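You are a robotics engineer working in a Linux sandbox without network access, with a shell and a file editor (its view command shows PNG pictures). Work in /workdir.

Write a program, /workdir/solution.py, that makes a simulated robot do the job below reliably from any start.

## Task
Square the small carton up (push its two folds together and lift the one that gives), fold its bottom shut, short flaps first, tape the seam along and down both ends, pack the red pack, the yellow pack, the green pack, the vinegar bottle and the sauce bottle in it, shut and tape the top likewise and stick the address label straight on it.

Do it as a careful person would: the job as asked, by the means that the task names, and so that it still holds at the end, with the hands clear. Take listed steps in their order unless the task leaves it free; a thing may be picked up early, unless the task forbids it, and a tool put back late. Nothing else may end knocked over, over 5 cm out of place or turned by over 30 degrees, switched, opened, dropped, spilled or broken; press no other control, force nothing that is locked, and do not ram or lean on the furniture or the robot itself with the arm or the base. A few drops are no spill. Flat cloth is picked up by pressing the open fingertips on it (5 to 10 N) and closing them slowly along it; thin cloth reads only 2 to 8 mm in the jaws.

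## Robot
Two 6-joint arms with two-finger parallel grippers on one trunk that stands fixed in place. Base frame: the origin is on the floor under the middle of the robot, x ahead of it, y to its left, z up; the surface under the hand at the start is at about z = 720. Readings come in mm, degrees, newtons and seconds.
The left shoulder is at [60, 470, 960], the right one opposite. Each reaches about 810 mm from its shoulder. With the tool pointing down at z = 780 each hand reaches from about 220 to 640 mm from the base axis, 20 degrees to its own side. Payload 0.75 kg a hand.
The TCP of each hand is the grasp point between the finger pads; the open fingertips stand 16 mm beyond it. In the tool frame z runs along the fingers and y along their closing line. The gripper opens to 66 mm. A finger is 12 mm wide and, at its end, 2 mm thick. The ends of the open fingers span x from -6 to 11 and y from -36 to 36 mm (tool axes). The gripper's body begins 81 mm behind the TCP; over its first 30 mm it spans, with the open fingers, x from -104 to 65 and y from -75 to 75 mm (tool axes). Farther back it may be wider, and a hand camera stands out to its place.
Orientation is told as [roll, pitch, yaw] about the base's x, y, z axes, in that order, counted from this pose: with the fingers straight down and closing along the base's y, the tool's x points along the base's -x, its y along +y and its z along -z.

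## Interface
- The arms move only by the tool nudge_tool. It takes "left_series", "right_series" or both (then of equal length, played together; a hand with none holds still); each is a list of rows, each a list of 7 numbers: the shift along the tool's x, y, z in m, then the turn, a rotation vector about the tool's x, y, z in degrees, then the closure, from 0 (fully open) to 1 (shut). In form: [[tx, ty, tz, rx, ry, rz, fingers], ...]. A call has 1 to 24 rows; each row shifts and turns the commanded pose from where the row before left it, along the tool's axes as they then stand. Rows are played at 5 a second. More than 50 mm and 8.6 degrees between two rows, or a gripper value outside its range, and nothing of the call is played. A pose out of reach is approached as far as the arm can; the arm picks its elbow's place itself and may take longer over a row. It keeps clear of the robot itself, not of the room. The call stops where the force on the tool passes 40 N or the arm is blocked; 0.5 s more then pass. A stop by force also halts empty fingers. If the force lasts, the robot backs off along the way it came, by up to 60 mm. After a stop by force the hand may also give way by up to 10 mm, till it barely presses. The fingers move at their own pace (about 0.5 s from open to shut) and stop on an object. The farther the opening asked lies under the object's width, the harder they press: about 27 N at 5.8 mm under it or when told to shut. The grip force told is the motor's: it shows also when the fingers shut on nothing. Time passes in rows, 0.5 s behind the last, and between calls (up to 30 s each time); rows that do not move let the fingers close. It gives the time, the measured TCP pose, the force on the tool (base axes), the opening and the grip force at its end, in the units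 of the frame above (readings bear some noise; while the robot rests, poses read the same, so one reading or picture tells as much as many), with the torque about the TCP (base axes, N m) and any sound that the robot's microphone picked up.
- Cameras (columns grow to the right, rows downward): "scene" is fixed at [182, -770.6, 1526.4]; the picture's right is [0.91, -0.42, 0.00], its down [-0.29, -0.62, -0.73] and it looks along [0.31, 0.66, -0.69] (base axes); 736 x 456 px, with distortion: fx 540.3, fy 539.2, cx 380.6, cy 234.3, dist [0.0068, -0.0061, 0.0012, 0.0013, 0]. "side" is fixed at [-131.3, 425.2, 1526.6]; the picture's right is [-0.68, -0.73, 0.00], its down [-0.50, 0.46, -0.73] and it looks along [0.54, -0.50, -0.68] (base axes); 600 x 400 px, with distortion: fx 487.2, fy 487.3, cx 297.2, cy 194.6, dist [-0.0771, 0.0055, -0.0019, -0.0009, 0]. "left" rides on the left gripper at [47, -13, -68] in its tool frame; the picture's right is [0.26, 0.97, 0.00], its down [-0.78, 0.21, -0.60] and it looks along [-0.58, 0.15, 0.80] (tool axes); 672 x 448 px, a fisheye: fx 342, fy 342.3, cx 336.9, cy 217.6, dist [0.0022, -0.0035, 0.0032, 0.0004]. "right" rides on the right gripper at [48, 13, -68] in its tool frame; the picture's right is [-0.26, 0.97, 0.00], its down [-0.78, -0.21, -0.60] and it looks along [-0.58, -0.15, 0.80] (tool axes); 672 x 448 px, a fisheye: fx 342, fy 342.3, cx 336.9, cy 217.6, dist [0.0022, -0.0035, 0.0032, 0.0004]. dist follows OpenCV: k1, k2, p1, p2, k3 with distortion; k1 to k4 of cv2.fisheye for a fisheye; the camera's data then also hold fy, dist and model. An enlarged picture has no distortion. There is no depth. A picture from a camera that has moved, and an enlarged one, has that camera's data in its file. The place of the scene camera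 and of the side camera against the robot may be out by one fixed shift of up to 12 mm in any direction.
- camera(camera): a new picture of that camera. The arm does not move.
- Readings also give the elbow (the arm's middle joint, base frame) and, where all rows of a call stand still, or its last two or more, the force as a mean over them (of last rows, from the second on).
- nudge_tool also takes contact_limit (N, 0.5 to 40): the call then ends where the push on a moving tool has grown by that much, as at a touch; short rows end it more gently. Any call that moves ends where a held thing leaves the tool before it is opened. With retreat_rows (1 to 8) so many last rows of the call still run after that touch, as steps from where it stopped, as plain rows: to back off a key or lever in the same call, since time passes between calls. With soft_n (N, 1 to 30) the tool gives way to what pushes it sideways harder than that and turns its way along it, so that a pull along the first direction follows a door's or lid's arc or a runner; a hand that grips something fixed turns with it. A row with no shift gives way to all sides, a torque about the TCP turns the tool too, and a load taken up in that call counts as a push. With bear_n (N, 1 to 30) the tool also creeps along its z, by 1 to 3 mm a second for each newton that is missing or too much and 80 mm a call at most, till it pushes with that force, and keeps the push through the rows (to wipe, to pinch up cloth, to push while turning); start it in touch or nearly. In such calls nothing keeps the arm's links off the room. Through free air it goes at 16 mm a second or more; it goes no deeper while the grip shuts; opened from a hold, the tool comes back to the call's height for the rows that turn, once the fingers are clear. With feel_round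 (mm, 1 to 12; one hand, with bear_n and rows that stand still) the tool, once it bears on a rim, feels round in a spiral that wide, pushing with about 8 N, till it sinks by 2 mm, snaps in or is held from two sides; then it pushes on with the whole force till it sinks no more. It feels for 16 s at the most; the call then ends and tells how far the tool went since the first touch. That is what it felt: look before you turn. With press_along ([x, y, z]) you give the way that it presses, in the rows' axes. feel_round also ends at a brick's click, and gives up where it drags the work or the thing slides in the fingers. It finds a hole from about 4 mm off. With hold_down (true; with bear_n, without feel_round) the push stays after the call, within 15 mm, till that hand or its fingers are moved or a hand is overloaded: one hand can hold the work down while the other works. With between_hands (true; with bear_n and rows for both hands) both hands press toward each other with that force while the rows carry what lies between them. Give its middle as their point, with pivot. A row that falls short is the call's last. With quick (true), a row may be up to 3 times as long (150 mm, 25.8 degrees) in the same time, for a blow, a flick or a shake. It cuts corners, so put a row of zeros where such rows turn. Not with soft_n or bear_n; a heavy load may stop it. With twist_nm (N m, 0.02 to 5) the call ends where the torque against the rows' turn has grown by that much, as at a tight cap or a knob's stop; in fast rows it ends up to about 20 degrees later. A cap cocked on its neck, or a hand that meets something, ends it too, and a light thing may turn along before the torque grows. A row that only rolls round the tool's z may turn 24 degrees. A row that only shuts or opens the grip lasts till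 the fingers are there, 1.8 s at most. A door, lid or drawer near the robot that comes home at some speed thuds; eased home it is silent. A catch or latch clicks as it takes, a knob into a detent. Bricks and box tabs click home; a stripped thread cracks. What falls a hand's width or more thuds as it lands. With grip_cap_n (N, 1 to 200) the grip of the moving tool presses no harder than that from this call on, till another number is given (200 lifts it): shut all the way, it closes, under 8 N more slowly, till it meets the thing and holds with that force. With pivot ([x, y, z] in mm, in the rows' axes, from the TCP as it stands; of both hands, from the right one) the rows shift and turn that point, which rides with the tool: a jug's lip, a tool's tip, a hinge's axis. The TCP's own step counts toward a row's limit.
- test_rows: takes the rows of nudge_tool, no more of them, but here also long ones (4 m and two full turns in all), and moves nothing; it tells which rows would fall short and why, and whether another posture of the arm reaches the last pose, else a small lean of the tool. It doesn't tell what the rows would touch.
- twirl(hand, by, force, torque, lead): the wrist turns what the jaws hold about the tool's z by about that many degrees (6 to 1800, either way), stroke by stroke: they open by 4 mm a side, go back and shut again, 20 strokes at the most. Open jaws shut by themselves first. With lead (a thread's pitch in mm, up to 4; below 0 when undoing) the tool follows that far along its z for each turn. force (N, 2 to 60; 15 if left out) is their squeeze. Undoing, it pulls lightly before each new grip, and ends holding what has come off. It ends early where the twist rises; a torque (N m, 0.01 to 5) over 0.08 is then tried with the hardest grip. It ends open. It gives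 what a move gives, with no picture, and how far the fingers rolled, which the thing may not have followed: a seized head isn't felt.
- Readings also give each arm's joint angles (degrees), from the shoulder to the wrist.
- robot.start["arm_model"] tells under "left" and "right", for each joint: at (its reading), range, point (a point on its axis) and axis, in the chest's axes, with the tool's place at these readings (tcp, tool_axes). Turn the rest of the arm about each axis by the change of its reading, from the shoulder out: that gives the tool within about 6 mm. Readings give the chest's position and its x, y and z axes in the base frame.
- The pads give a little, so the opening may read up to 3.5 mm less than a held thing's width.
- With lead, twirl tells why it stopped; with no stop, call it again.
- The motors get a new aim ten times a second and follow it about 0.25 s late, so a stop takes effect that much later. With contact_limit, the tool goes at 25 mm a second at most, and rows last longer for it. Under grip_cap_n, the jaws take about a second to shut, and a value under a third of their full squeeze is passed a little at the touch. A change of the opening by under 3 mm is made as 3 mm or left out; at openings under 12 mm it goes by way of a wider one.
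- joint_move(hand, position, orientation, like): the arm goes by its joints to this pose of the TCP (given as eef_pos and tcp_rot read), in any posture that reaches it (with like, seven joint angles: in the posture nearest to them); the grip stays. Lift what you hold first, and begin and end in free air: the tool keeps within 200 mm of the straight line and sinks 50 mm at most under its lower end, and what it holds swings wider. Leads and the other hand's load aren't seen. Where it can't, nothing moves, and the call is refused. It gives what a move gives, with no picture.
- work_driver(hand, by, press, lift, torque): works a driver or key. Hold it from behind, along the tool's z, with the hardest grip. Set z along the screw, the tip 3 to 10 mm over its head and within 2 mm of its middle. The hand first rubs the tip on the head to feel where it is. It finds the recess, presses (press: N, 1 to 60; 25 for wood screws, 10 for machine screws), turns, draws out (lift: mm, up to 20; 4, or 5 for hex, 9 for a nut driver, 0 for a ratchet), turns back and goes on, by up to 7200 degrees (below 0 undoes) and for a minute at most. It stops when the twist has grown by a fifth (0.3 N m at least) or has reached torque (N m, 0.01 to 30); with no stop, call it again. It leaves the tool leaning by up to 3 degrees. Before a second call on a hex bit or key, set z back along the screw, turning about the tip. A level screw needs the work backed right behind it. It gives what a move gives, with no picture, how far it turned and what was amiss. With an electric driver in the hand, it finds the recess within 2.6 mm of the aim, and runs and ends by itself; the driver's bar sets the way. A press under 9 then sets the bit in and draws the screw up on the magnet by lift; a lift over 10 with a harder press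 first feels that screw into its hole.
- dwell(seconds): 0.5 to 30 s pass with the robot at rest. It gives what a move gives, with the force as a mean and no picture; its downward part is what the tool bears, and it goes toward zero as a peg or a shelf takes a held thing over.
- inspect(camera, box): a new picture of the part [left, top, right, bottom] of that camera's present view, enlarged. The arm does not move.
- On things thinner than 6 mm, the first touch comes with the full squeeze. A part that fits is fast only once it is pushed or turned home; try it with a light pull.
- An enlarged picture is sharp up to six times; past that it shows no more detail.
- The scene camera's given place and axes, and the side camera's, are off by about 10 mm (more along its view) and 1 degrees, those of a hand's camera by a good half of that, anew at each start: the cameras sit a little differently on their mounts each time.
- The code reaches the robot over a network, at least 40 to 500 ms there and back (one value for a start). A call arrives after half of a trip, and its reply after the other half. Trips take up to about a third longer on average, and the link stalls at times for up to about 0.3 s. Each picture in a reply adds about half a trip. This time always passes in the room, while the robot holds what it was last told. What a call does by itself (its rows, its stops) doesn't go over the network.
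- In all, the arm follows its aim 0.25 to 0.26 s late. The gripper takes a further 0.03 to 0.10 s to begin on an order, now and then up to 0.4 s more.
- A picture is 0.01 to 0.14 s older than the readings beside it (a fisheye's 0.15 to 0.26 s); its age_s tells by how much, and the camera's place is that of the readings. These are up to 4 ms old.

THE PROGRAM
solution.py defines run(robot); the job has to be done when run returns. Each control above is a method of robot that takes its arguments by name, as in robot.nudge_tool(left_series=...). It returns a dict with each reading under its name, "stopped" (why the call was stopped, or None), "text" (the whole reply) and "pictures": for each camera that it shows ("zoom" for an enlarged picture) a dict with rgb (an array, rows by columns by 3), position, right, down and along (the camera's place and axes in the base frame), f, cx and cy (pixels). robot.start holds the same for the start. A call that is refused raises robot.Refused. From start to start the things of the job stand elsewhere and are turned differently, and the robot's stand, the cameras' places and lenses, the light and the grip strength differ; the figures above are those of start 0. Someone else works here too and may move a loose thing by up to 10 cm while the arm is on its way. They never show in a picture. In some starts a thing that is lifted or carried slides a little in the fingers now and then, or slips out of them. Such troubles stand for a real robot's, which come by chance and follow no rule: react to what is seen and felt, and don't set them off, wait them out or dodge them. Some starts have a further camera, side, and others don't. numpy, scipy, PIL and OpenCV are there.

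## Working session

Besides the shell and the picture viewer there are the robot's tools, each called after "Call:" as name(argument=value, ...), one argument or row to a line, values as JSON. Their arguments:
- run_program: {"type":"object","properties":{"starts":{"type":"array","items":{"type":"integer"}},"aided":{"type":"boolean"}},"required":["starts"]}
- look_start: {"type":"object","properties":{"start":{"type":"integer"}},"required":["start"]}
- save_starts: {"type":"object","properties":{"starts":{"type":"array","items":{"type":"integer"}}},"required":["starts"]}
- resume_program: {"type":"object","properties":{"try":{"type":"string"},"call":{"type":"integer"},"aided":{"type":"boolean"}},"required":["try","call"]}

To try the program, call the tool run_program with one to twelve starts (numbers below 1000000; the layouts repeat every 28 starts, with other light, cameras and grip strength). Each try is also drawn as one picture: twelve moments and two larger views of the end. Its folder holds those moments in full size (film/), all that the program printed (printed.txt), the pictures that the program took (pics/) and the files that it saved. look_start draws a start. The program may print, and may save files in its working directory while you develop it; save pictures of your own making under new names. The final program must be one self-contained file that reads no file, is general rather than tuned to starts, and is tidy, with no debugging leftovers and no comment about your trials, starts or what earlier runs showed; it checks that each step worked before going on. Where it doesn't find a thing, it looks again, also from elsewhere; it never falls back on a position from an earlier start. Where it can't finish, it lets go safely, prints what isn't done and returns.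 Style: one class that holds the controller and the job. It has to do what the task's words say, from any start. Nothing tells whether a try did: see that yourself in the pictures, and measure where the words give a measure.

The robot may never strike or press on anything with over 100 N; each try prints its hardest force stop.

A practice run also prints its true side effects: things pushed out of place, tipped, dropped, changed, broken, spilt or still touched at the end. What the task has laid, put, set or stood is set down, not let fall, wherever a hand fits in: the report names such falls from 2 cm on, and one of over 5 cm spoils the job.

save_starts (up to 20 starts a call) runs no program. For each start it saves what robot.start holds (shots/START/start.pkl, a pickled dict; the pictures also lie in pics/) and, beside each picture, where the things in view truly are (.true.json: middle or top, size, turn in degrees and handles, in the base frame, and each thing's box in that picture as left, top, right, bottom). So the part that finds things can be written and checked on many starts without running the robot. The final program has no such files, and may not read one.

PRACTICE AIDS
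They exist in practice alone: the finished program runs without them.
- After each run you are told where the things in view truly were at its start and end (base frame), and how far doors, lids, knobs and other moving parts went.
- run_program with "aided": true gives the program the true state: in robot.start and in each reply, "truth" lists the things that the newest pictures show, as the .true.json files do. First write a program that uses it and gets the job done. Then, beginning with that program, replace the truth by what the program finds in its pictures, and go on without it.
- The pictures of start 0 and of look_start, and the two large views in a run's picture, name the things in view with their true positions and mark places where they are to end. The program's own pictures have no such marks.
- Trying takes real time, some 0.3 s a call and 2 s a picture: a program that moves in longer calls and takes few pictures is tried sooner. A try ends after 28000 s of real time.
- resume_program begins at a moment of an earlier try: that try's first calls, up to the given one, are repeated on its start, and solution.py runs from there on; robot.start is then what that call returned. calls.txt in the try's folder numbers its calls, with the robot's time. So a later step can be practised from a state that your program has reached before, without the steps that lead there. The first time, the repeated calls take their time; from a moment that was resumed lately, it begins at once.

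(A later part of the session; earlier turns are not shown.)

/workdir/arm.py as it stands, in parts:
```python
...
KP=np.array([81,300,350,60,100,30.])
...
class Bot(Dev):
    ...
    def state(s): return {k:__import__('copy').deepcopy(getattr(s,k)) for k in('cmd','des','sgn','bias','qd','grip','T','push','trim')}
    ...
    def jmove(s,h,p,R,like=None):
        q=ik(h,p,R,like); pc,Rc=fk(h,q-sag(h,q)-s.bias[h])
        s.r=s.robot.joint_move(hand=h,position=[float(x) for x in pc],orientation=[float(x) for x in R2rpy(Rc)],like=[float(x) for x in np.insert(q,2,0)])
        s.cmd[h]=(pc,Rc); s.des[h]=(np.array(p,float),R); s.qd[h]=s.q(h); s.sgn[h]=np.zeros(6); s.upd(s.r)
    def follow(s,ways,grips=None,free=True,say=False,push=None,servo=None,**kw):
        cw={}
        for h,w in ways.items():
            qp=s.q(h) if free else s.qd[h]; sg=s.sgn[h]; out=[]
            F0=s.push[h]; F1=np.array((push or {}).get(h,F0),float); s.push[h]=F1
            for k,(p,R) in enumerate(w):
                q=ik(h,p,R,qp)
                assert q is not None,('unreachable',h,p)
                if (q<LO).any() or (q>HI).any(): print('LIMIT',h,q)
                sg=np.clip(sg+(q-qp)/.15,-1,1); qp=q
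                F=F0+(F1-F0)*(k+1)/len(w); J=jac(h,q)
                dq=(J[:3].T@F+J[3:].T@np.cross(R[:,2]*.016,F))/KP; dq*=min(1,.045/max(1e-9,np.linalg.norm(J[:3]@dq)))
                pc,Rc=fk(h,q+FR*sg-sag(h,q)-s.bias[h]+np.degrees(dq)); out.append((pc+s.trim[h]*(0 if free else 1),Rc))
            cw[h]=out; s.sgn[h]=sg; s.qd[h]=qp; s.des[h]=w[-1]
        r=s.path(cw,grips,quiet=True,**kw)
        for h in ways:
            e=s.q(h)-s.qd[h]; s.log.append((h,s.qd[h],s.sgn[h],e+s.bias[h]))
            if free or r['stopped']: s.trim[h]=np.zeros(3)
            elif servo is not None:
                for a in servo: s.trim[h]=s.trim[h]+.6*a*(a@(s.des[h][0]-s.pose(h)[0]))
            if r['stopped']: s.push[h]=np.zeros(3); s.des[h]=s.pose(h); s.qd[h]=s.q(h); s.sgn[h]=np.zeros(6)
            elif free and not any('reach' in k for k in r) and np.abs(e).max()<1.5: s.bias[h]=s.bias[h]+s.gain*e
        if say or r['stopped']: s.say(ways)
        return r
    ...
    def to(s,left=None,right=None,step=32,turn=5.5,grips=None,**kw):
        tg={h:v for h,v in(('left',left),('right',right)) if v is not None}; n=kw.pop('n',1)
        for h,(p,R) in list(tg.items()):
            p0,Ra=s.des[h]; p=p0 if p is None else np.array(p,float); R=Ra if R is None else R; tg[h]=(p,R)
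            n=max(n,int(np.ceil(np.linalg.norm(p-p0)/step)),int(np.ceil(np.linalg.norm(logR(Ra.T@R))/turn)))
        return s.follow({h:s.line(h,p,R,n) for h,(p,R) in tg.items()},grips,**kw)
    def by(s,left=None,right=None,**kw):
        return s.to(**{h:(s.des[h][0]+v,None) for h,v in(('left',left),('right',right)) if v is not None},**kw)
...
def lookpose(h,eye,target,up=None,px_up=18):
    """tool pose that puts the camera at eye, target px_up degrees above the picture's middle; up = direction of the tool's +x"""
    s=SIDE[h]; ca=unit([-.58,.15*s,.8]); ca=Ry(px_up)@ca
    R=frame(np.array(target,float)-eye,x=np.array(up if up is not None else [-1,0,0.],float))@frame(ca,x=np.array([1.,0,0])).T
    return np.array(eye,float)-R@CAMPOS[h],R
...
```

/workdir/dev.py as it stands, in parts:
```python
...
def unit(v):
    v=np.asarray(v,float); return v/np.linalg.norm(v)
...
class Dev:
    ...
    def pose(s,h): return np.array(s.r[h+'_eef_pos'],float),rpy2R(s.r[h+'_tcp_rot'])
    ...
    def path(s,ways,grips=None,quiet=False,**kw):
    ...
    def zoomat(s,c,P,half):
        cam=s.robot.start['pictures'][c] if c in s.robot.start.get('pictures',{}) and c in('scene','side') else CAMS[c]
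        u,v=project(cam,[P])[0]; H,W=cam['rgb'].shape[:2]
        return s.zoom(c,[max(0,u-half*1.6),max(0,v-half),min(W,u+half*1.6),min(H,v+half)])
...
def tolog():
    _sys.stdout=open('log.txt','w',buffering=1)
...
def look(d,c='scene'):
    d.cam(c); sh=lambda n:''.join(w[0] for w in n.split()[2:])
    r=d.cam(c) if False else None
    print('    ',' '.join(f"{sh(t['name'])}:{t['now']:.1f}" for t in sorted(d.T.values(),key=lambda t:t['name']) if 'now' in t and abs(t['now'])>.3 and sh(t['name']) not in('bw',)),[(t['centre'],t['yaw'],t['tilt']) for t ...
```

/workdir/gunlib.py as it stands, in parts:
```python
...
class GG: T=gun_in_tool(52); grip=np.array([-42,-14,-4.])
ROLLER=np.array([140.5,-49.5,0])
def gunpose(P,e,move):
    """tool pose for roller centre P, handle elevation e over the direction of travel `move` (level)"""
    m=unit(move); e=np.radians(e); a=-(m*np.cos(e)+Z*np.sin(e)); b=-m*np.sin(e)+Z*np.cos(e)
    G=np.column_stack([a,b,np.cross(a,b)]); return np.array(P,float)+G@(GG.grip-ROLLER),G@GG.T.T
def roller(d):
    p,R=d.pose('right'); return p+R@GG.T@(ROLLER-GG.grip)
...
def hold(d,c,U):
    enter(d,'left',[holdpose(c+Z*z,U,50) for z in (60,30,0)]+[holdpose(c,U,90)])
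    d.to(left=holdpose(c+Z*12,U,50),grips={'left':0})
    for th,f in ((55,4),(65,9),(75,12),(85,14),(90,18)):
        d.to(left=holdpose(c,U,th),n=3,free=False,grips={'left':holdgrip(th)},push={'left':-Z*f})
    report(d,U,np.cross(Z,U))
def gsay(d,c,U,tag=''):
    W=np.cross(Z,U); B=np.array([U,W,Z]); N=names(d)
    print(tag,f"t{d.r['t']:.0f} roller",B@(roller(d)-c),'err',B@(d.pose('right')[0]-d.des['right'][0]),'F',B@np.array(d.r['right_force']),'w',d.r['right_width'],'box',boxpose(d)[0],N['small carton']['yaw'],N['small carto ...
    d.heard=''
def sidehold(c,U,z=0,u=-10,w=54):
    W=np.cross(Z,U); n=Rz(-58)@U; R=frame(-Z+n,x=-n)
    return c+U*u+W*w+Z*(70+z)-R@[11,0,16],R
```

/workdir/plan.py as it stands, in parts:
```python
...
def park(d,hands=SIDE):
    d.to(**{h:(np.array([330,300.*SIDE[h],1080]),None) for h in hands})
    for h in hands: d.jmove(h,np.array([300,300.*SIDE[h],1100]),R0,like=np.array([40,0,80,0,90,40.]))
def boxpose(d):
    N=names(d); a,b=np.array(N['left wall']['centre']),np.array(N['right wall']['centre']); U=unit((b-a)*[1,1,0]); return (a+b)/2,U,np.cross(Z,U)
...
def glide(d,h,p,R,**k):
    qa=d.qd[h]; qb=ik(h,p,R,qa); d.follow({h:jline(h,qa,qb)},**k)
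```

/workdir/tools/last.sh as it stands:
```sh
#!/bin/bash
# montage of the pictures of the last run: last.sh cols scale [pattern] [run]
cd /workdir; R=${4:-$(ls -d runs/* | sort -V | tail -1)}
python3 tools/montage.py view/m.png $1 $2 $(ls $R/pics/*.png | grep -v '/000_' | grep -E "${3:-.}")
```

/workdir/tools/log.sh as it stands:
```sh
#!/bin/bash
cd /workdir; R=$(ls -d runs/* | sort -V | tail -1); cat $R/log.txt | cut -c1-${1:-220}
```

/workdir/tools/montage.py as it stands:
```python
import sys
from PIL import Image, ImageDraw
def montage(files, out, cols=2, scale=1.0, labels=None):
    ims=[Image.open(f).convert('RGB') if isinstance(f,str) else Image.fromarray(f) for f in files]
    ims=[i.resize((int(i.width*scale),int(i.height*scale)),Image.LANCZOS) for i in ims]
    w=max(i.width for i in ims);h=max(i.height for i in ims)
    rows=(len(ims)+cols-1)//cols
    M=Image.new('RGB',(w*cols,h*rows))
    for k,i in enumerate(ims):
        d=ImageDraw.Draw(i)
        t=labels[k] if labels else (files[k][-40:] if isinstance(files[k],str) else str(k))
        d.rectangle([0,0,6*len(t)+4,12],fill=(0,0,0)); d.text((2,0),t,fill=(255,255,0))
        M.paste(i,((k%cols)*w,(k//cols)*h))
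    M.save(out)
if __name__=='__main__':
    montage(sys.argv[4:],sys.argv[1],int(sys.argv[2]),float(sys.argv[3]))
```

```bash
cd /workdir; tools/log.sh 250; bash tools/last.sh 4 0.6 'zoom' ; tail -1 runs/058*/calls.txt
```

```text
     fbf:51.0 ftf:1.2 rbf:87.0 rtf:-0.0 rw:89.9 [([329.0, -167.0, 864.0], -32.0, 90)]
     fbf:51.0 ftf:1.2 rbf:87.0 rtf:-0.0 rw:89.9 [([329.0, -167.0, 864.0], -32.0, 90)]
[ 370.  -101.5  864. ] [ 0.8 -0.5  0. ]
left margin 35.11438587343858 [ 70.7  32.8  54.1 -28.5  61.2  45.3] [ 70.7  34.9  68.7 -34.9  47.   56.1]
t288 l p[ 339.8  -83.5 1048.4] e[-2.6  0.7  0.4] er[0.3 0.1 0.1] F[-1.6  5.3 -0.9] w66.0 g0 q[ 71  33  54 -28  62  45]
 t295  l e[-0.  -0.2 -1.3] F[-2.  -0.9 22.1] r e[2.6 0.5 5.2] F[ 2.4  1.1 -6.4] | short 90.0 90.0 long 90.3 87.4 shear 89.9 at [ 368.  -104.5] -32.0 90
t305 r p[ 573.2 -228.4 1192.7] e[1.1 2.1 3. ] er[ 0.1 -0.1 -0.6] F[ 0.8  1.3 -2.1] w21.8 g31 q[ 19  28  31  17  85 -37]
before t308 roller [141.2  -4.1  17.1] err [-0.5  1.8 -2.9] F [ 3.4  5.8 -2.6] w 21.8 box [ 368.  -104.5  864. ] -32.0 90 [90.3, 87.7] gun [ 31.7   6.8 144.9] 
touch t310 roller [118.1  -3.2  19.4] err [-2.3  3.5 -0.5] F [ 5.7  5.8 -4. ] w 21.8 box [ 368.  -104.5  864. ] -32.0 90 [90.3, 87.7] gun [ 29.4   8.9 145.6] 
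press t311 roller [114.5  -3.1  19.1] err [-6.9  4.  -0.8] F [ 7.3  4.1 -3.3] w 21.8 box [ 368.  -104.5  864. ] -32.0 90 [90.3, 87.7] gun [ 29.4   8.8 145.9]  rip
up t313 roller [113.3  -1.9  40.4] err [-9.5  5.7  0.5] F [ 4.5  1.5 -6.6] w 21.8 box [ 368.  -104.5  864. ] -32.0 90 [90.3, 87.7] gun [ 29.   10.2 146.6]  rip
edge t315 roller [112.5  -0.7  69. ] err [-10.3   5.6   2.2] F [ 3.3 -1.3 -6.1] w 21.8 box [ 368.  -104.5  864. ] -32.0 90 [90.3, 87.7] gun [ 28.4   9.3 147. ]  rip
30 t316 roller [109.3  -1.4  75.6] err [-9.4  4.8  1.2] F [ 3.   0.2 -3.2] w 21.8 box [ 368.  -104.5  864. ] -32.0 90 [90.3, 87.7] gun [ 31.3   8.7 146.4]  rip
60 t317 roller [108.1  -4.1  76.4] err [-5.2  3.4 -2.8] F [ 3.2  3.  -2.4] w 21.8 box [ 368.  -104.5  864. ] -32.0 90 [90.3, 87.7] gun [ 31.3   9.5 146.6] 
90 t319 roller [111.4 -12.9  70.3] err [  5.   -1.  -10.9] F [ 4.1  5.3 -1.8] w 21.8 box [ 368.  -104.5  864. ] -32.0 90 [90.3, 87.7] gun [ 31.8  12.3 146.7] 
along t322 roller [47.9 -4.4 80.1] err [-2.7  2.7 -2. ] F [0.2 3.8 1.8] w 22.4 box [ 368.  -104.5  864. ] -32.0 90 [90.3, 88.5] gun [  7.5  10.2 152.9]  rip
left off t324 roller [49.1 -5.  80.4] err [-1.7  2.1 -1.7] F [-0.1  2.8  0.9] w 22.1 box [ 369. -103.  864.] -32.0 90 [90.3, 88.5] gun [  6.8   9.9 152.6] 
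left side t328 roller [49.7 -5.7 80.3] err [-0.6  1.7 -1.7] F [ 0.9  2.7 -0.5] w 22.1 box [ 366.5 -107.5  864. ] -32.0 90 [90.2, 88.9] gun [  6.7   9.8 152.7] 
along t332 roller [-36.1  -8.4  73.8] err [-3.1 -0.2 -7. ] F [ 1.1 -4.5 -4. ] w 21.8 box [ 366.5 -107.5  864. ] -32.0 90 [90.2, 89.4] gun [-37.3  12.5 150.2]  rip, rip
end t336 roller [-122.6  -11.5   69. ] err [ -4.5  -2.8 -10.3] F [ 3.7 -4.  -5.4] w 21.8 box [ 366.5 -107.5  864. ] -32.0 90 [90.1, 89.5] gun [-85.7  12.6 132. ]  snap
30 t337 roller [-117.3   -7.4   70.9] err [ 7.1  2.1 -5.6] F [ 4.3 -3.6 -5.1] w 21.8 box [ 366.5 -107.5  864. ] -32.0 90 [90.1, 89.5] gun [-90.9  12.1 129.1] 
60 t339 roller [-111.7   -5.8   71.4] err [16.9  5.5 -0.9] F [ 4.3 -3.7 -4.5] w 21.8 box [ 366.5 -107.5  864. ] -32.0 90 [90.1, 89.5] gun [-96.   13.2 125.6] 
90 t340 roller [-109.1   -2.5   70.8] err [20.9  8.   4.9] F [ 4.2 -4.1 -4.9] w 21.8 box [ 366.5 -107.5  864. ] -32.0 90 [90.1, 89.5] gun [-100.1   12.5  123.2] 
down t342 roller [-102.6    1.3   66.6] err [19.8  9.4 14.7] F [-2.2 -0.6  5. ] w 21.8 box [ 366.5 -107.5  864. ] -32.0 90 [90.1, 89.5] gun [-108.2   11.2  116.4] 
down t343 roller [-99.1   2.6  52.7] err [19.1 10.5 20.2] F [-0.9 -0.   8.8] w 23.1 box [ 366.5 -107.5  864. ] -32.0 90 [90.0, 89.6] gun [-114.2   11.9  116.3] 
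38 t345 roller [-96.3   4.9  54.2] err [19.9 10.1 23. ] F [-4.3  3.9  6.5] w 23.1 box [ 366.5 -107.5  864. ] -32.0 90 [90.0, 89.7] gun [-97.2  10.2 129.8] 
46 t346 roller [-92.3   7.6  56.8] err [21.9  9.4 27. ] F [-4.1  3.4 10.7] w 23.1 box [ 366.5 -107.5  864. ] -32.0 90 [90.0, 89.8] gun [-77.9   7.9 141.2] 
54 t348 roller [-91.8  10.3  59.7] err [21.9  8.7 32.3] F [-4.2  1.5 14.6] w 23.4 box [ 366.5 -107.5  864. ] -32.0 90 [90.0, 90.0] gun [-56.8   4.6 149.3] 
62 t349 roller [-92.4  12.7  63.7] err [19.4  6.3 37.8] F [-4.   0.1 16.3] w 23.4 box [ 367.  -107.5  864. ] -32.0 90 [90.0, 90.1] gun [-35.4   1.  154.3] 
off t352 roller [-180.1    0.4   35.9] err [-6.   2.   7.1] F [ 0.2 -0.9 -2.5] w 21.4 box [ 367.  -107.5  864. ] -32.0 90 [89.9, 90.2] gun [-18.9   6.5 150.1] 
296 351.9 s inspect
```

View /workdir/view/m.png

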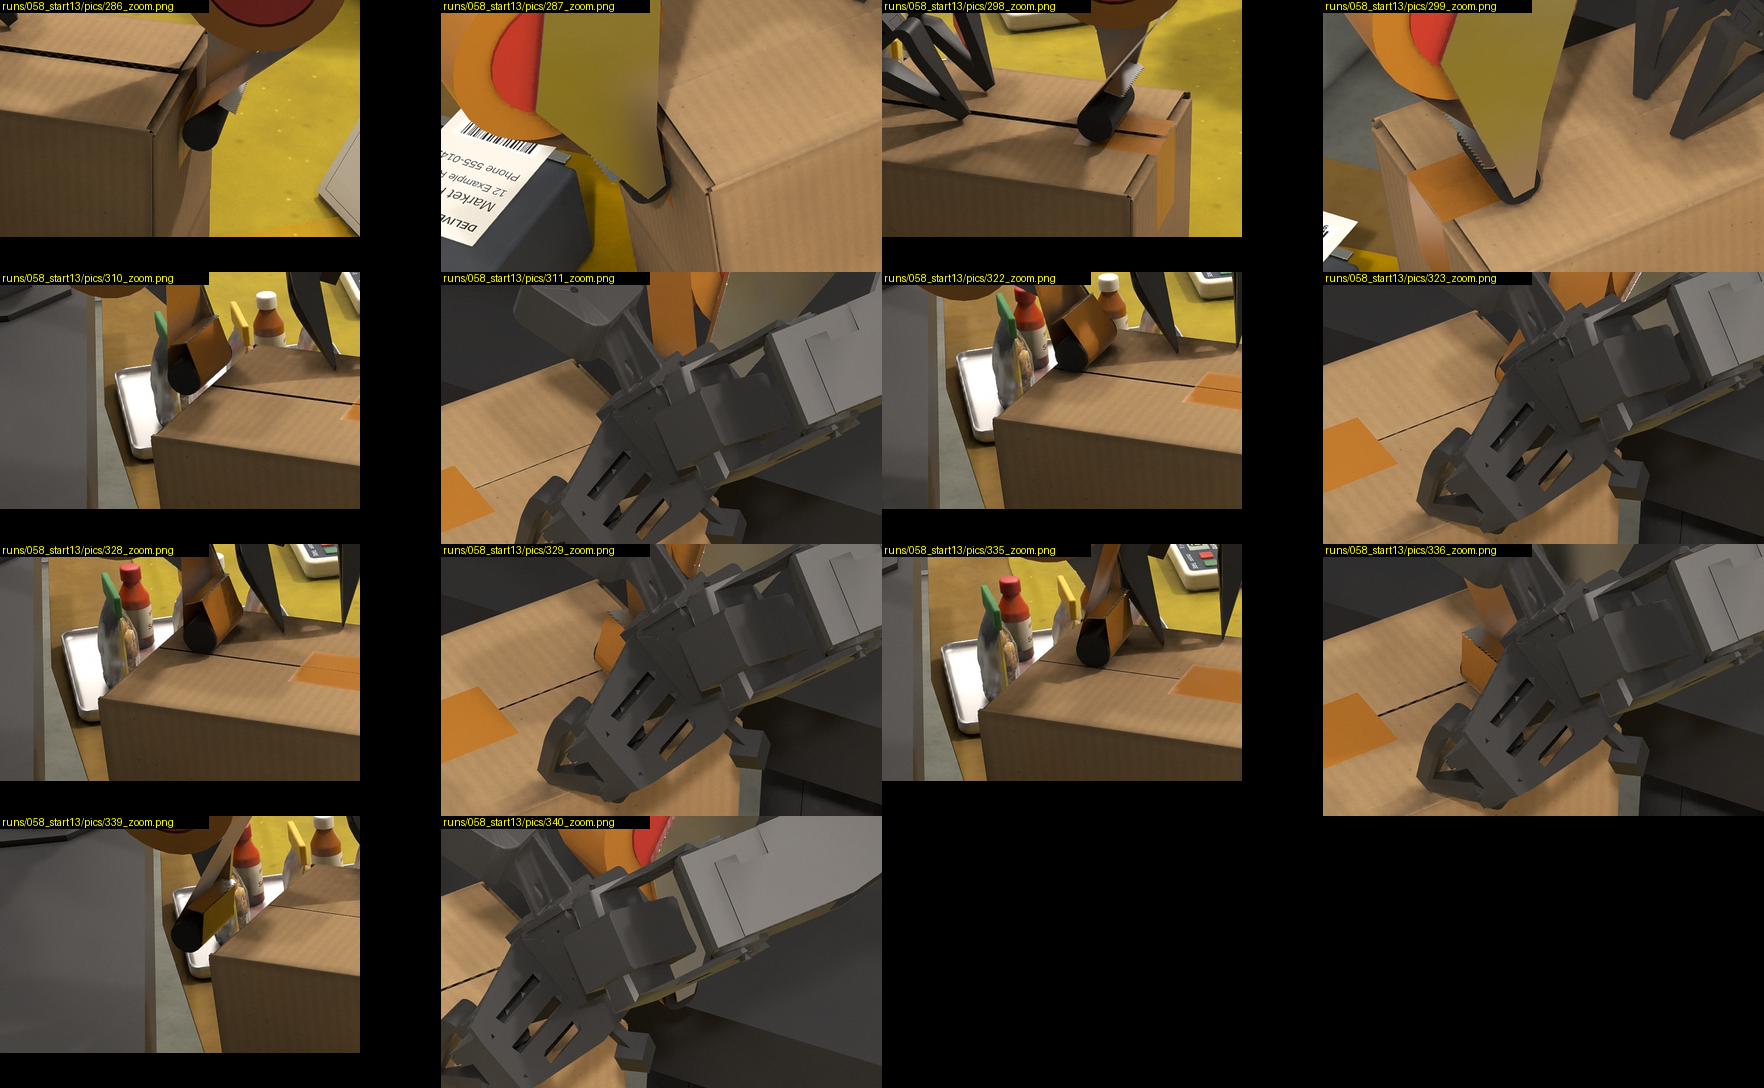

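```bash
cd /workdir
cat >> gunlib.py <<'E'
class Roll:
    def __init__(s,d,c,U):
        s.d,s.c,s.U=d,c,U; s.W=np.cross(Z,U); s.off=np.array([0,-8.,0]); s.B=np.column_stack([U,s.W,Z])
    def G(s,u,z,e): return gunpose(s.c+s.B@(np.array([u,0,70+z])+s.off),e,-s.U)
    def go(s,u,z,e,n=None,F=0,gain=.7,tag='',zoom=False,step=8,rows=2):
        d=s.d; N=np.zeros(3) if n is None else s.B@unit([n[0],0,n[1]])
        p,R=s.G(u,z,e); P=p+R@GG.T@(ROLLER-GG.grip); com=p+R@GG.T@(np.array([25,-5,0])-GG.grip)
        d.moment={'right':(np.cross(P-p,N*F)+np.cross(com-p,Z*3.7))/1000}
        d.to(right=(p,R),free=False,step=step,n=rows,push={'right':N*F+Z*3.7})
        err=s.B.T@(roller(d)-P)
        if F: s.off+=gain*s.B.T@N*(N@(roller(d)-P))
        d.cam('side'); gsay(d,s.c,s.U,f'{tag} ({u:.0f},{z:.0f},{e:.0f}) rerr{err} off{s.off}')
        if zoom: d.zoomat('side',s.c+Z*60,90)
E
python3 - <<'E'
s=open('/workdir/arm.py').read()
s=s.replace("np.cross(R[:,2]*.016,F))/KP","(np.cross(R[:,2]*.016,F) if h not in s.moment else s.moment[h]))/KP").replace("    gain=.4\n","    gain=.4; moment={}\n")
open('/workdir/arm.py','w').write(s)
s=open('/workdir/gunlib.py').read()
s=s.replace("""'err',B@(d.pose('right')[0]-d.des['right'][0]),""","").replace("""'box',boxpose(d)[0],N['small carton']['yaw'],N['small carton']['tilt'],[N[f'{h} bottom flap']['now'] for h in('front','back')],'gun',B@(np.array(N['red tape gun']['centre'])-roller(d))""","""'gunerr',B@(np.array(N['red tape gun']['centre'])-d.pose('right')[0]+d.pose('right')[1]@GG.T@GG.grip)""")
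open('/workdir/gunlib.py','w').write(s)
E
cat > solution.py <<'E'
import sys,os; sys.path.insert(0,'/workdir')
from gunlib import *
def run(robot):
    tolog(); d=Bot(robot,pickle.load(open('/workdir/st054.pkl','rb'))[0]); look(d); look(d,'side')
    c,U,W=boxpose(d); print(c,U); m=-U; top=c+Z*70
    hold(d,c,U)
    for k in('scene','side'): CAMS[k]=robot.camera(camera=k)['pictures'][k]
    r=Roll(d,c,U)
    glide(d,'right',*r.G(230,70,82),free=False,say=1); r.go(170,0,82,step=30); r.go(160,-50,82,step=30); r.go(140,-50,82)
    for f in (2,4,6,6): r.go(125,-50,82,(-1,0),f)
    for z in (-30,-10,0): r.go(125,z,82,(-1,0),6)
    for a in (30,60,90):
        t=np.radians(a); r.go(112+13*np.cos(t),13*np.sin(t),82,(-np.cos(t),-np.sin(t)),7)
    for u in (90,70,50): r.go(u,13,82,(0,-1),8)
    d.by(left=Z*25,free=False,push={'left':Z*0},step=10)
    d.to(left=sidehold(c,U,25,u=10),free=False); d.to(left=sidehold(c,U,u=10),free=False,step=8,push={'left':-Z*15})
    r.go(20,13,76,(0,-1),8,zoom=1)
    for z in (20,30,40,50,60,80): r.go(20,z,76,tag='lift')
    r.go(40,25,76,zoom=1)
    for f in (4,8,8): r.go(40,13,76,(0,-1),f,tag='again')
    for u,e in ((10,70),(-20,63),(-50,56),(-80,48),(-100,42),(-112,38)): r.go(u,13,e,(0,-1),8,zoom=u==-50)
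    for a in (22,45,68,90):
        t=np.radians(a); r.go(-112-13*np.sin(t),13*np.cos(t),36-a/15,(np.sin(t),-np.cos(t)),7,gain=.4)
    for z in (-15,-30,-50): r.go(-125,z,30,(1,0),6,zoom=z==-50)
    for u in (-135,-150,-170,-200): r.go(u,-50,30,tag='off')
    d.to(left=sidehold(c,U,60,u=10),free=False,push={'left':Z*0}); park(d,['left'])
    d.jmove('left',*lookpose('left',c-U*280+W*60+Z*150,c-U*110+Z*40)); d.cam('left')
E
```

```text
(no output)
```

Call:
resume_program(
  try="054_start13",
  call=219,
  aided=true,
)

```text
start 13: the program crashed; ended at 372 s after 110 calls; force stops 0; side effects: sampler back bottom is still touched; post gun is still touched; picture: runs/059_start13/film.png
truly, at the start (base frame, mm): small carton middle [396.0, 50.0, 722.0], turned -91.0 degrees; red pack middle [400.0, 326.0, 782.0], turned 91.0 degrees; small carton inside top [334.0, 52.0, 798.0], turned -91.0 degrees; yellow pack middle [325.0, 320.0, 782.0], turned 94.0 degrees; green pack middle [250.0, 314.0, 782.0], turned 97.0 degrees; vinegar bottle middle [363.0, 418.0, 772.0], turned 94.0 degrees; sauce bottle middle [273.0, 411.0, 772.0], turned 94.0 degrees; address label middle [442.0, -327.0, 795.0], turned -86.0 degrees; small carton front bottom flap middle [289.0, 53.0, 722.0], turned to 0.0 degrees (shut 90.0, open 0.0); small carton left bottom flap middle [294.0, 88.0, 728.0], turned to 0.0 degrees (shut 90.0, open 0.0); small carton back bottom flap middle [286.0, -97.0, 731.0], turned to 0.0 degrees (shut 90.0, open 0.0); small carton left wall middle [396.0, 85.0, 728.0], turned to 2.0 degrees (shut 90.0, open 0.0); small carton back wall middle [392.0, -100.0, 731.0], turned to 178.0 degrees (shut 90.0, open 0.0); small carton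 right bottom flap middle [289.0, -132.0, 724.0], turned to -0.0 degrees (shut 90.0, open 0.0); sampler tray middle [322.0, 360.0, 727.0], turned 94.0 degrees; small carton right wall middle [391.0, -135.0, 724.0], turned to 2.0 degrees (shut 90.0, open 0.0)
truly, at the end (base frame, mm): small carton middle [279.0, 8.0, 864.0], turned -80.0 degrees; red pack middle [400.0, 326.0, 782.0], turned 91.0 degrees; small carton inside top [354.0, 21.0, 926.0], turned -80.0 degrees; yellow pack middle [325.0, 320.0, 782.0], turned 94.0 degrees; green pack middle [250.0, 314.0, 782.0], turned 97.0 degrees; vinegar bottle middle [363.0, 418.0, 772.0], turned 94.0 degrees; sauce bottle middle [273.0, 411.0, 772.0], turned 94.0 degrees; address label middle [442.0, -327.0, 795.0], turned -86.0 degrees; small carton right bottom flap middle [369.0, -59.0, 910.0], turned to 116.7 degrees (shut 90.0, open 0.0); red tape gun middle [206.0, 30.0, 1000.0], turned -27.0 degrees; small carton back bottom flap middle [394.0, 20.0, 932.0], turned to 90.4 degrees (shut 90.0, open 0.0); small carton right wall middle [374.0, -92.0, 863.0], turned to 87.3 degrees (shut 90.0, open 0.0); small carton front bottom flap middle [242.0, 1.0, 938.0], turned to -79.7 degrees (shut 90.0, open 0.0); small carton back wall middle [432.0, 27.0, 865.0], turned to 92.6 degrees (shut 90.0, open 0.0); small carton left bottom flap middle [341.0, 90.0, 929.0], turned to 90.6 degrees (shut 90.0, open 0.0); small carton right top flap middle [374.0, -91.0, 761.0], turned to -0.0 degrees (shut 90.0, open 0.0)
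truly, parts that move: small carton front bottom flap turns from 90 (shut) to 0 (open) degrees: 0 at the start, -83.3 to 90.3 on the way, -79.7 at the end; small carton left bottom flap turns from 90 (shut) to 0 (open) degrees: 0 at the start, 0 to 90.6 on the way, 90.6 at the end; small carton back bottom flap turns from 90 (shut) to 0 (open) degrees: 0 at the start, 0 to 90.4 on the way, 90.4 at the end; small carton left wall turns from 90 (shut) to 0 (open) degrees: 2 at the start, 2 to 90.1 on the way, 89.7 at the end; small carton back wall turns from 90 (shut) to 0 (open) degrees: 178 at the start, 89.9 to 178 on the way, 92.6 at the end; small carton right bottom flap turns from 90 (shut) to 0 (open) degrees: -0 at the start, -0 to 135.3 on the way, 116.7 at the end; small carton right wall turns from 90 (shut) to 0 (open) degrees: 2 at the start, 2 to 90.1 on the way, 87.3 at the end; small carton right top flap turns from 90 (shut) to 0 (open) degrees: -0 at the start, -0 to -0 on the way, -0 at the end
Traceback (most recent call last):
  File "solution.py", line 26, in run
    d.to(left=sidehold(c,U,60,u=10),free=False,push={'left':Z*0}); park(d,['left'])
    ~~~~^^^^^^^^^^^^^^^^^^^^^^^^^^^^^^^^^^^^^^^^^^^^^^^^^^^^^^^^^
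  File "/workdir/arm.py", line 63, in to
    return s.follow({h:s.line(h,p,R,n) for h,(p,R) in tg.items()},grips,**kw)
           ~~~~~~~~^^^^^^^^^^^^^^^^^^^^^^^^^^^^^^^^^^^^^^^^^^^^^^^^^^^^^^^^^^
  File "/workdir/arm.py", line 36, in follow
    r=s.path(cw,grips,quiet=True,**kw)
  File "/workdir/dev.py", line 44, in path
    s.r=s.robot.nudge_tool(**a,**kw); s.upd(s.r); s.heard=getattr(s,'heard','')+''.join(l[6:] for l in s.r['text'].split('\n') if l.startswith('heard'))
        ~~~~~~~~~~~~~~~~~~^^^^^^^^^^
Refused: row 1 steps farther than a row can; nothing moved
```

```bash
cd /workdir; tools/log.sh 250 | tail -n +7; bash tools/last.sh 3 0.7 'zoom|left' ; tail -1 runs/059*/calls.txt
```

```text
t304 r p[ 570.8 -229.9 1191.1] e[-0.3  2.3  1.4] er[ 0.3 -0.1 -0.3] F[-0.6 -0.2 -4.7] w21.8 g31 q[ 19  27  34  18  84 -38]
 (170,0,82) rerr[0.4 2.5 0.9] off[ 0. -8.  0.] t306 roller [170.4  -5.5  70.9] F [ 4.9  7.1 -1.7] w 21.8 gunerr [ 3.1  6.7 -3.8] 
 (160,-50,82) rerr[ 0.4  1.6 -2. ] off[ 0. -8.  0.] t307 roller [160.4  -6.4  18. ] F [ 3.9  6.1 -2.7] w 21.8 gunerr [ 2.9  7.1 -3.9] 
 (140,-50,82) rerr[-1.   2.2 -2.5] off[ 0. -8.  0.] t308 roller [139.   -5.8  17.5] F [ 4.   6.2 -2.1] w 21.8 gunerr [ 2.5  7.7 -3.5] 
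 (125,-50,82) rerr[-7.   3.8 -1.5] off[-4.9 -8.   0. ] t309 roller [118.   -4.2  18.5] F [ 3.6  5.9 -4. ] w 21.8 gunerr [ 2.4  7.3 -3.3] 
 (125,-50,82) rerr[-3.3  3.1 -1.8] off[-7.2 -8.   0. ] t311 roller [116.8  -4.9  18.2] F [ 6.1  4.5 -3.2] w 21.8 gunerr [ 2.6  7.6 -3.1] 
 (125,-50,82) rerr[-3.7  2.8 -1.3] off[-9.8 -8.   0. ] t312 roller [114.1  -5.2  18.7] F [ 6.5  6.6 -4.5] w 21.8 gunerr [ 2.9  7.6 -2.6] 
 (125,-50,82) rerr[-3.3  1.7 -0.6] off[-12.1  -8.    0. ] t313 roller [111.9  -6.3  19.4] F [ 6.7  6.8 -3.4] w 21.8 gunerr [ 3.4  7.5 -3.3]  rip
 (125,-30,82) rerr[-1.8  0.5 -1.4] off[-13.4  -8.    0. ] t314 roller [111.1  -7.5  38.6] F [ 6.2  2.5 -6.8] w 21.8 gunerr [ 3.6  7.  -2.8]  rip
 (125,-10,82) rerr[-1.4 -0.2 -2. ] off[-14.4  -8.    0. ] t316 roller [110.2  -8.2  58. ] F [ 6.3  1.7 -7.4] w 21.8 gunerr [ 4.2  8.3 -3.2]  rip
 (125,0,82) rerr[-2.4  1.2 -1.5] off[-16.  -8.   0.] t317 roller [108.3  -6.8  68.5] F [ 4.   0.5 -7. ] w 21.8 gunerr [ 4.5  8.  -2.7] 
 (123,6,82) rerr[-0.3 -0.3 -3.5] off[-17.2  -8.   -0.7] t318 roller [107.   -8.3  73. ] F [ 6.1  0.8 -6.1] w 21.8 gunerr [ 4.1  7.7 -2.2] 
 (118,11,82) rerr[ 4.5 -3.6 -5.4] off[-18.1  -8.   -2.2] t319 roller [105.8 -11.6  75.2] F [ 4.2  0.6 -5.9] w 21.8 gunerr [ 5.   7.5 -2.4] 
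 (112,13,82) rerr[12.8 -6.3 -9.9] off[-18.1  -8.   -9.1] t320 roller [106.8 -14.3  71. ] F [ 4.9  5.1 -1.7] w 21.8 gunerr [ 5.4  7.1 -2.5] 
 (90,13,82) rerr[ 32.7 -13.  -10.2] off[-18.1  -8.  -16.2] t322 roller [104.6 -21.   63.7] F [ 8.6  6.7 -1.7] w 22.1 gunerr [ 4.7  7.9 -1. ] 
 (70,13,82) rerr[ 44.4 -14.7  -8.9] off[-18.1  -8.  -22.5] t323 roller [ 96.3 -22.7  57.9] F [ 9.6  6.5 -1.7] w 22.8 gunerr [ 6.7  8.8 -0.7] 
 (50,13,82) rerr[ 64.  -16.8  -6.8] off[-18.1  -8.  -27.2] t324 roller [ 95.9 -24.8  53.8] F [13.4  5.8 -1.8] w 22.8 gunerr [ 6.5  8.3 -0.1] 
 (20,13,76) rerr[13.2 -7.7 -9.1] off[-18.1  -8.  -33.6] t332 roller [ 15.1 -15.7  46.7] F [ 3.2  4.7 -2. ] w 21.8 gunerr [ 4.5  8.7 -2.1]  rip
lift (20,20,76) rerr[11.8 -2.3 -2.8] off[-18.1  -8.  -33.6] t333 roller [ 13.7 -10.3  53.6] F [ 2.3  0.3 -4.9] w 21.8 gunerr [ 3.7  8.3 -1.2] 
lift (20,30,76) rerr[9.3 0.7 0.6] off[-18.1  -8.  -33.6] t335 roller [11.3 -7.3 67. ] F [ 0.9 -0.7 -7. ] w 21.8 gunerr [ 3.4  7.2 -1.5] 
lift (20,40,76) rerr[ 0.8  3.3 -1.9] off[-18.1  -8.  -33.6] t336 roller [ 2.7 -4.7 74.5] F [-0.3  0.4 -6.8] w 21.8 gunerr [ 3.8  7.9 -1.8] 
lift (20,50,76) rerr[-2.1  4.1 -0.7] off[-18.1  -8.  -33.6] t337 roller [-0.2 -3.9 85.7] F [ 0.2 -2.1 -6.2] w 21.8 gunerr [ 3.6  6.8 -1.9] 
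lift (20,60,76) rerr[-4.5  3.9  1.4] off[-18.1  -8.  -33.6] t338 roller [-2.6 -4.1 97.8] F [ 0.4 -4.4 -7.1] w 21.8 gunerr [ 3.9  7.5 -2. ] 
lift (20,80,76) rerr[-3.5  4.4  2. ] off[-18.1  -8.  -33.6] t339 roller [ -1.6  -3.6 118.4] F [-0.7 -4.3 -7.1] w 21.8 gunerr [ 4.4  7.5 -2.6] 
 (40,25,76) rerr[-1.2  3.7  2.2] off[-18.1  -8.  -33.6] t342 roller [20.8 -4.3 63.6] F [ 1.   4.5 -2.5] w 21.8 gunerr [ 3.6  7.  -2.8] 
again (40,13,76) rerr[ 0.4 -0.4 -1.9] off[-18.1  -8.  -34.9] t343 roller [22.3 -8.4 47.5] F [-1.1  3.2 -1.5] w 21.8 gunerr [ 3.5  7.8 -2.8] 
again (40,13,76) rerr[ 0.1 -1.4 -3.6] off[-18.1  -8.  -37.4] t344 roller [22.  -9.4 44.5] F [ 1.3  0.4 -3. ] w 21.8 gunerr [ 4.   6.8 -2.7] 
again (40,13,76) rerr[ 0.  -3.5 -6.2] off[-18.1  -8.  -41.8] t346 roller [ 21.9 -11.5  39.3] F [ 0.6  1.8 -1.8] w 21.8 gunerr [ 3.9  6.7 -2.5] 
 (10,13,70) rerr[19.5 -7.1 -5.1] off[-18.1  -8.  -45.3] t348 roller [ 11.4 -15.1  36.1] F [ 4.9 -3.4 -0.6] w 21.8 gunerr [3.5 7.9 0. ] 
 (-20,13,63) rerr[38.9 -7.6  0.6] off[-18.1  -8.  -44.9] t350 roller [  0.9 -15.6  38.2] F [10.  -4.  -2.2] w 22.8 gunerr [4.4 8.8 4.2] 
 (-50,13,56) rerr[62.3 -3.6 11.4] off[-18.1  -8.  -37. ] t352 roller [ -5.7 -11.6  49.4] F [13.8 -4.   1.9] w 22.8 gunerr [3.2 9.  6.8] 
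 (-80,13,48) rerr[20.7  8.4 17.4] off[-18.1  -8.  -24.8] t354 roller [-77.4   0.4  63.5] F [ 4.3 -4.8  9.4] w 23.8 gunerr [-0.3  7.3  2.7] 
 (-100,13,42) rerr[35.5 -2.5  1.1] off[-18.1  -8.  -24. ] t356 roller [-82.5 -10.5  59.4] F [12.3 -5.1 -3. ] w 24.1 gunerr [ 1.5  7.  10.4] 
 (-112,13,38) rerr[9.2 1.8 4.6] off[-18.1  -8.  -20.8] t357 roller [-120.9   -6.2   63.6] F [ 4.8 -1.6 -0.4] w 24.8 gunerr [-1.5  6.2 12. ]  snap
 (-117,12,35) rerr[14.6  2.6  3.1] off[-17.7  -8.  -21.7] t359 roller [-120.4   -5.4   64.4] F [ 5.3 -1.7 -1.2] w 24.8 gunerr [-0.5  5.7 12.4] 
 (-121,9,33) rerr[21.6  4.   7.3] off[-14.8  -8.  -24.6] t360 roller [-117.3   -4.    64.7] F [ 4.6 -1.9 -1. ] w 24.8 gunerr [-0.9  6.3 12.3] 
 (-124,5,31) rerr[29.5  4.1 12.7] off[ -6.4  -8.  -28. ] t361 roller [-109.3   -3.9   63. ] F [1.6 1.1 0.7] w 24.8 gunerr [-1.8  6.3 12.8] 
 (-125,0,30) rerr[34.7  6.  20.3] off[  7.4  -8.  -28. ] t362 roller [-96.7  -2.   62.3] F [2.7 2.1 2. ] w 23.1 gunerr [-0.4  9.5  9.4] 
 (-125,-15,30) rerr[29.4  8.8 27.6] off[ 28.1  -8.  -28. ] t363 roller [-88.1   0.8  54.6] F [-4.5  4.6  3.7] w 22.8 gunerr [-2.7  9.9  9.4] 
 (-125,-30,30) rerr[23.7  9.6 31. ] off[ 44.6  -8.  -28. ] t365 roller [-73.3   1.6  43. ] F [-5.7  3.9  3.8] w 22.8 gunerr [-2.2 10.1  9.9] 
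 (-125,-50,30) rerr[17.4 12.6 31.1] off[ 56.8  -8.  -28. ] t366 roller [-63.    4.6  23.1] F [-5.3  4.6  5.5] w 22.4 gunerr [-2.7 13.6  8.8] 
off (-135,-50,30) rerr[14.  13.  28.3] off[ 56.8  -8.  -28. ] t368 roller [-64.1   5.   20.3] F [-1.6  5.   4.2] w 22.4 gunerr [-2.6 14.3  9.1] 
off (-150,-50,30) rerr[17.6 13.6 24.1] off[ 56.8  -8.  -28. ] t369 roller [-75.6   5.6  16.1] F [ 6.4 -1.   6. ] w 22.4 gunerr [-1.6 13.1  8.5] 
off (-170,-50,30) rerr[26.8 14.4 26.1] off[ 56.8  -8.  -28. ] t370 roller [-86.4   6.4  18.1] F [ 8.7 -0.7  5.4] w 22.4 gunerr [-1.5 13.5  8.7] 
off (-200,-50,30) rerr[40.  17.4 29.4] off[ 56.8  -8.  -28. ] t372 roller [-103.1    9.4   21.4] F [13.   0.5  4.8] w 22.8 gunerr [-1.1 12.9  8.6] 
328 372.1 s camera
```

```bash
cd /workdir; python3 - <<'E'
from PIL import Image,ImageDraw
import glob
r='runs/059_start13/pics/'
S=sorted(glob.glob(r+'*side.png'))[3:]
print(len(S))
idx=[8,10,12,14,15,16,17,19,21,22,23,25]
im=Image.new('RGB',(4*440,3*400))
for k,i in enumerate(idx):
    a=Image.open(S[i]).crop((110,30,330,230)).resize((440,400),Image.LANCZOS); ImageDraw.Draw(a).text((4,4),str(i)); im.paste(a,(k%4*440,k//4*400))
im.save('view/m.png')
E
```

```text
44
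```

View /workdir/view/m.png

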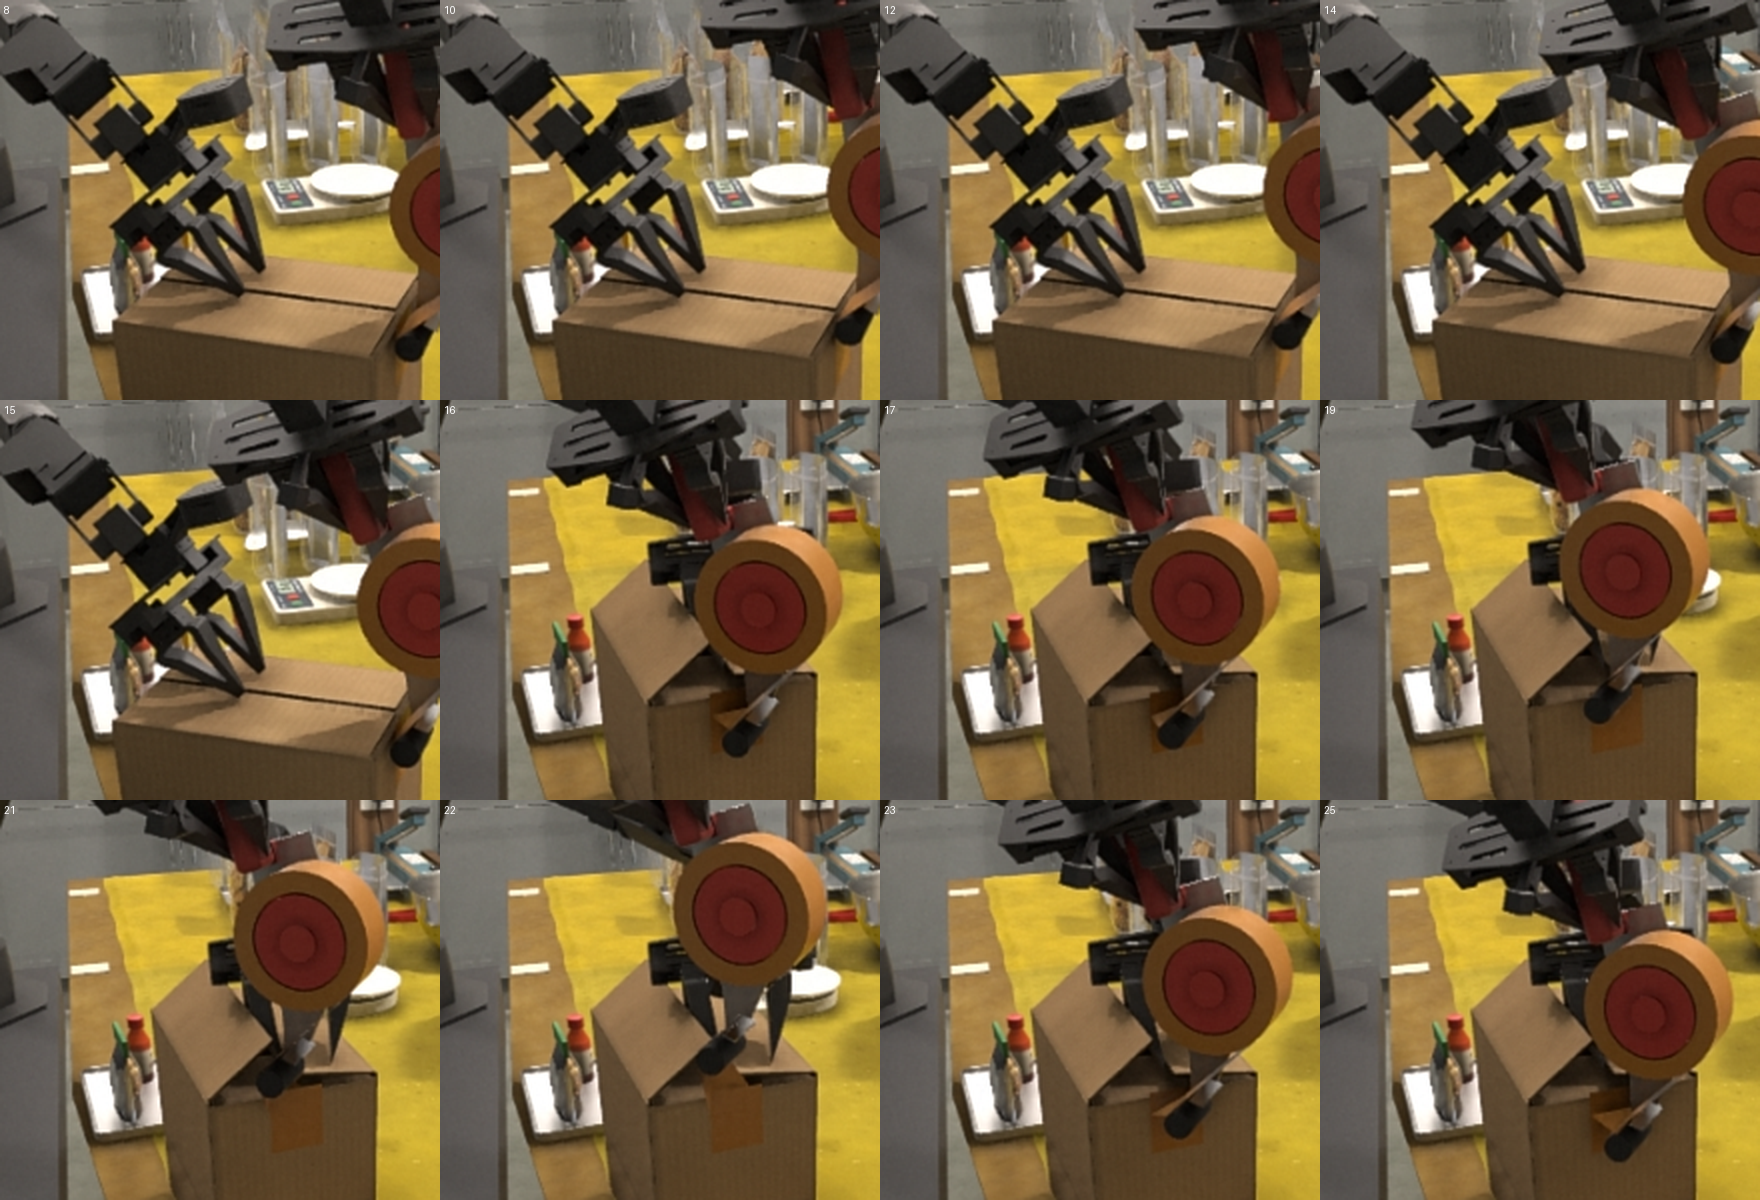

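```bash
cd /workdir; cat > solution.py <<'E'
import sys,os; sys.path.insert(0,'/workdir')
from gunlib import *
def run(robot):
    tolog(); d=Bot(robot,pickle.load(open('/workdir/st054.pkl','rb'))[0]); look(d); look(d,'side')
    c,U,W=boxpose(d); print(c,U); m=-U; top=c+Z*70
    hold(d,c,U)
    for k in('scene','side'): CAMS[k]=robot.camera(camera=k)['pictures'][k]
    r=Roll(d,c,U)
    glide(d,'right',*r.G(230,70,82),free=False); r.go(170,0,82,step=30); r.go(160,-50,82,step=30); r.go(140,-50,82)
    for f in (3,6,6): r.go(122,-50,82,(-1,0),f)
    for z in (-25,0): r.go(122,z,82,(-1,0),6,gain=.3)
    r.go(122,20,82,(-1,0),5,gain=0); r.off[0]=-6; r.go(95,20,82,zoom=1)
    for u in (95,95,75,55): r.go(u,13,82,(0,-1),8,gain=.5)
    d.by(left=Z*25,free=False,push={'left':Z*0},step=10)
    d.to(left=sidehold(c,U,25,u=10),free=False); d.to(left=sidehold(c,U,u=10),free=False,step=8,push={'left':-Z*15})
    r.go(20,13,76,(0,-1),8,zoom=1)
    pickle.dump((d.state(),r.off,c,U),open('/workdir/st060.pkl','wb')); print('SAVED')
    for u,e in ((-10,68),(-40,58),(-70,48),(-95,40)): r.go(u,13,e,(0,-1),8,zoom=u==-95)
    r.off[0]=0
    r.go(-115,13,35,(0,-1),7,gain=0); r.go(-135,10,32,(0,-1),4,gain=0); r.go(-137,-15,30,zoom=1)
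    for f in (3,6,6): r.go(-125,-15,30,(1,0),f,gain=.5)
    for z in (-30,-50): r.go(-125,z,30,(1,0),6,gain=.3,zoom=z==-50)
    for u in (-135,-150,-170,-200): r.go(u,-50,30,tag='off')
    d.by(left=Z*10,free=False,push={'left':Z*0},n=3); d.by(left=Z*50); park(d,['left']); r.go(-200,100,50,step=30); r.go(0,200,80,step=30)
    d.jmove('left',*lookpose('left',c-U*280+W*60+Z*150,c-U*110+Z*40)); d.cam('left')
E
```

```text
(no output)
```

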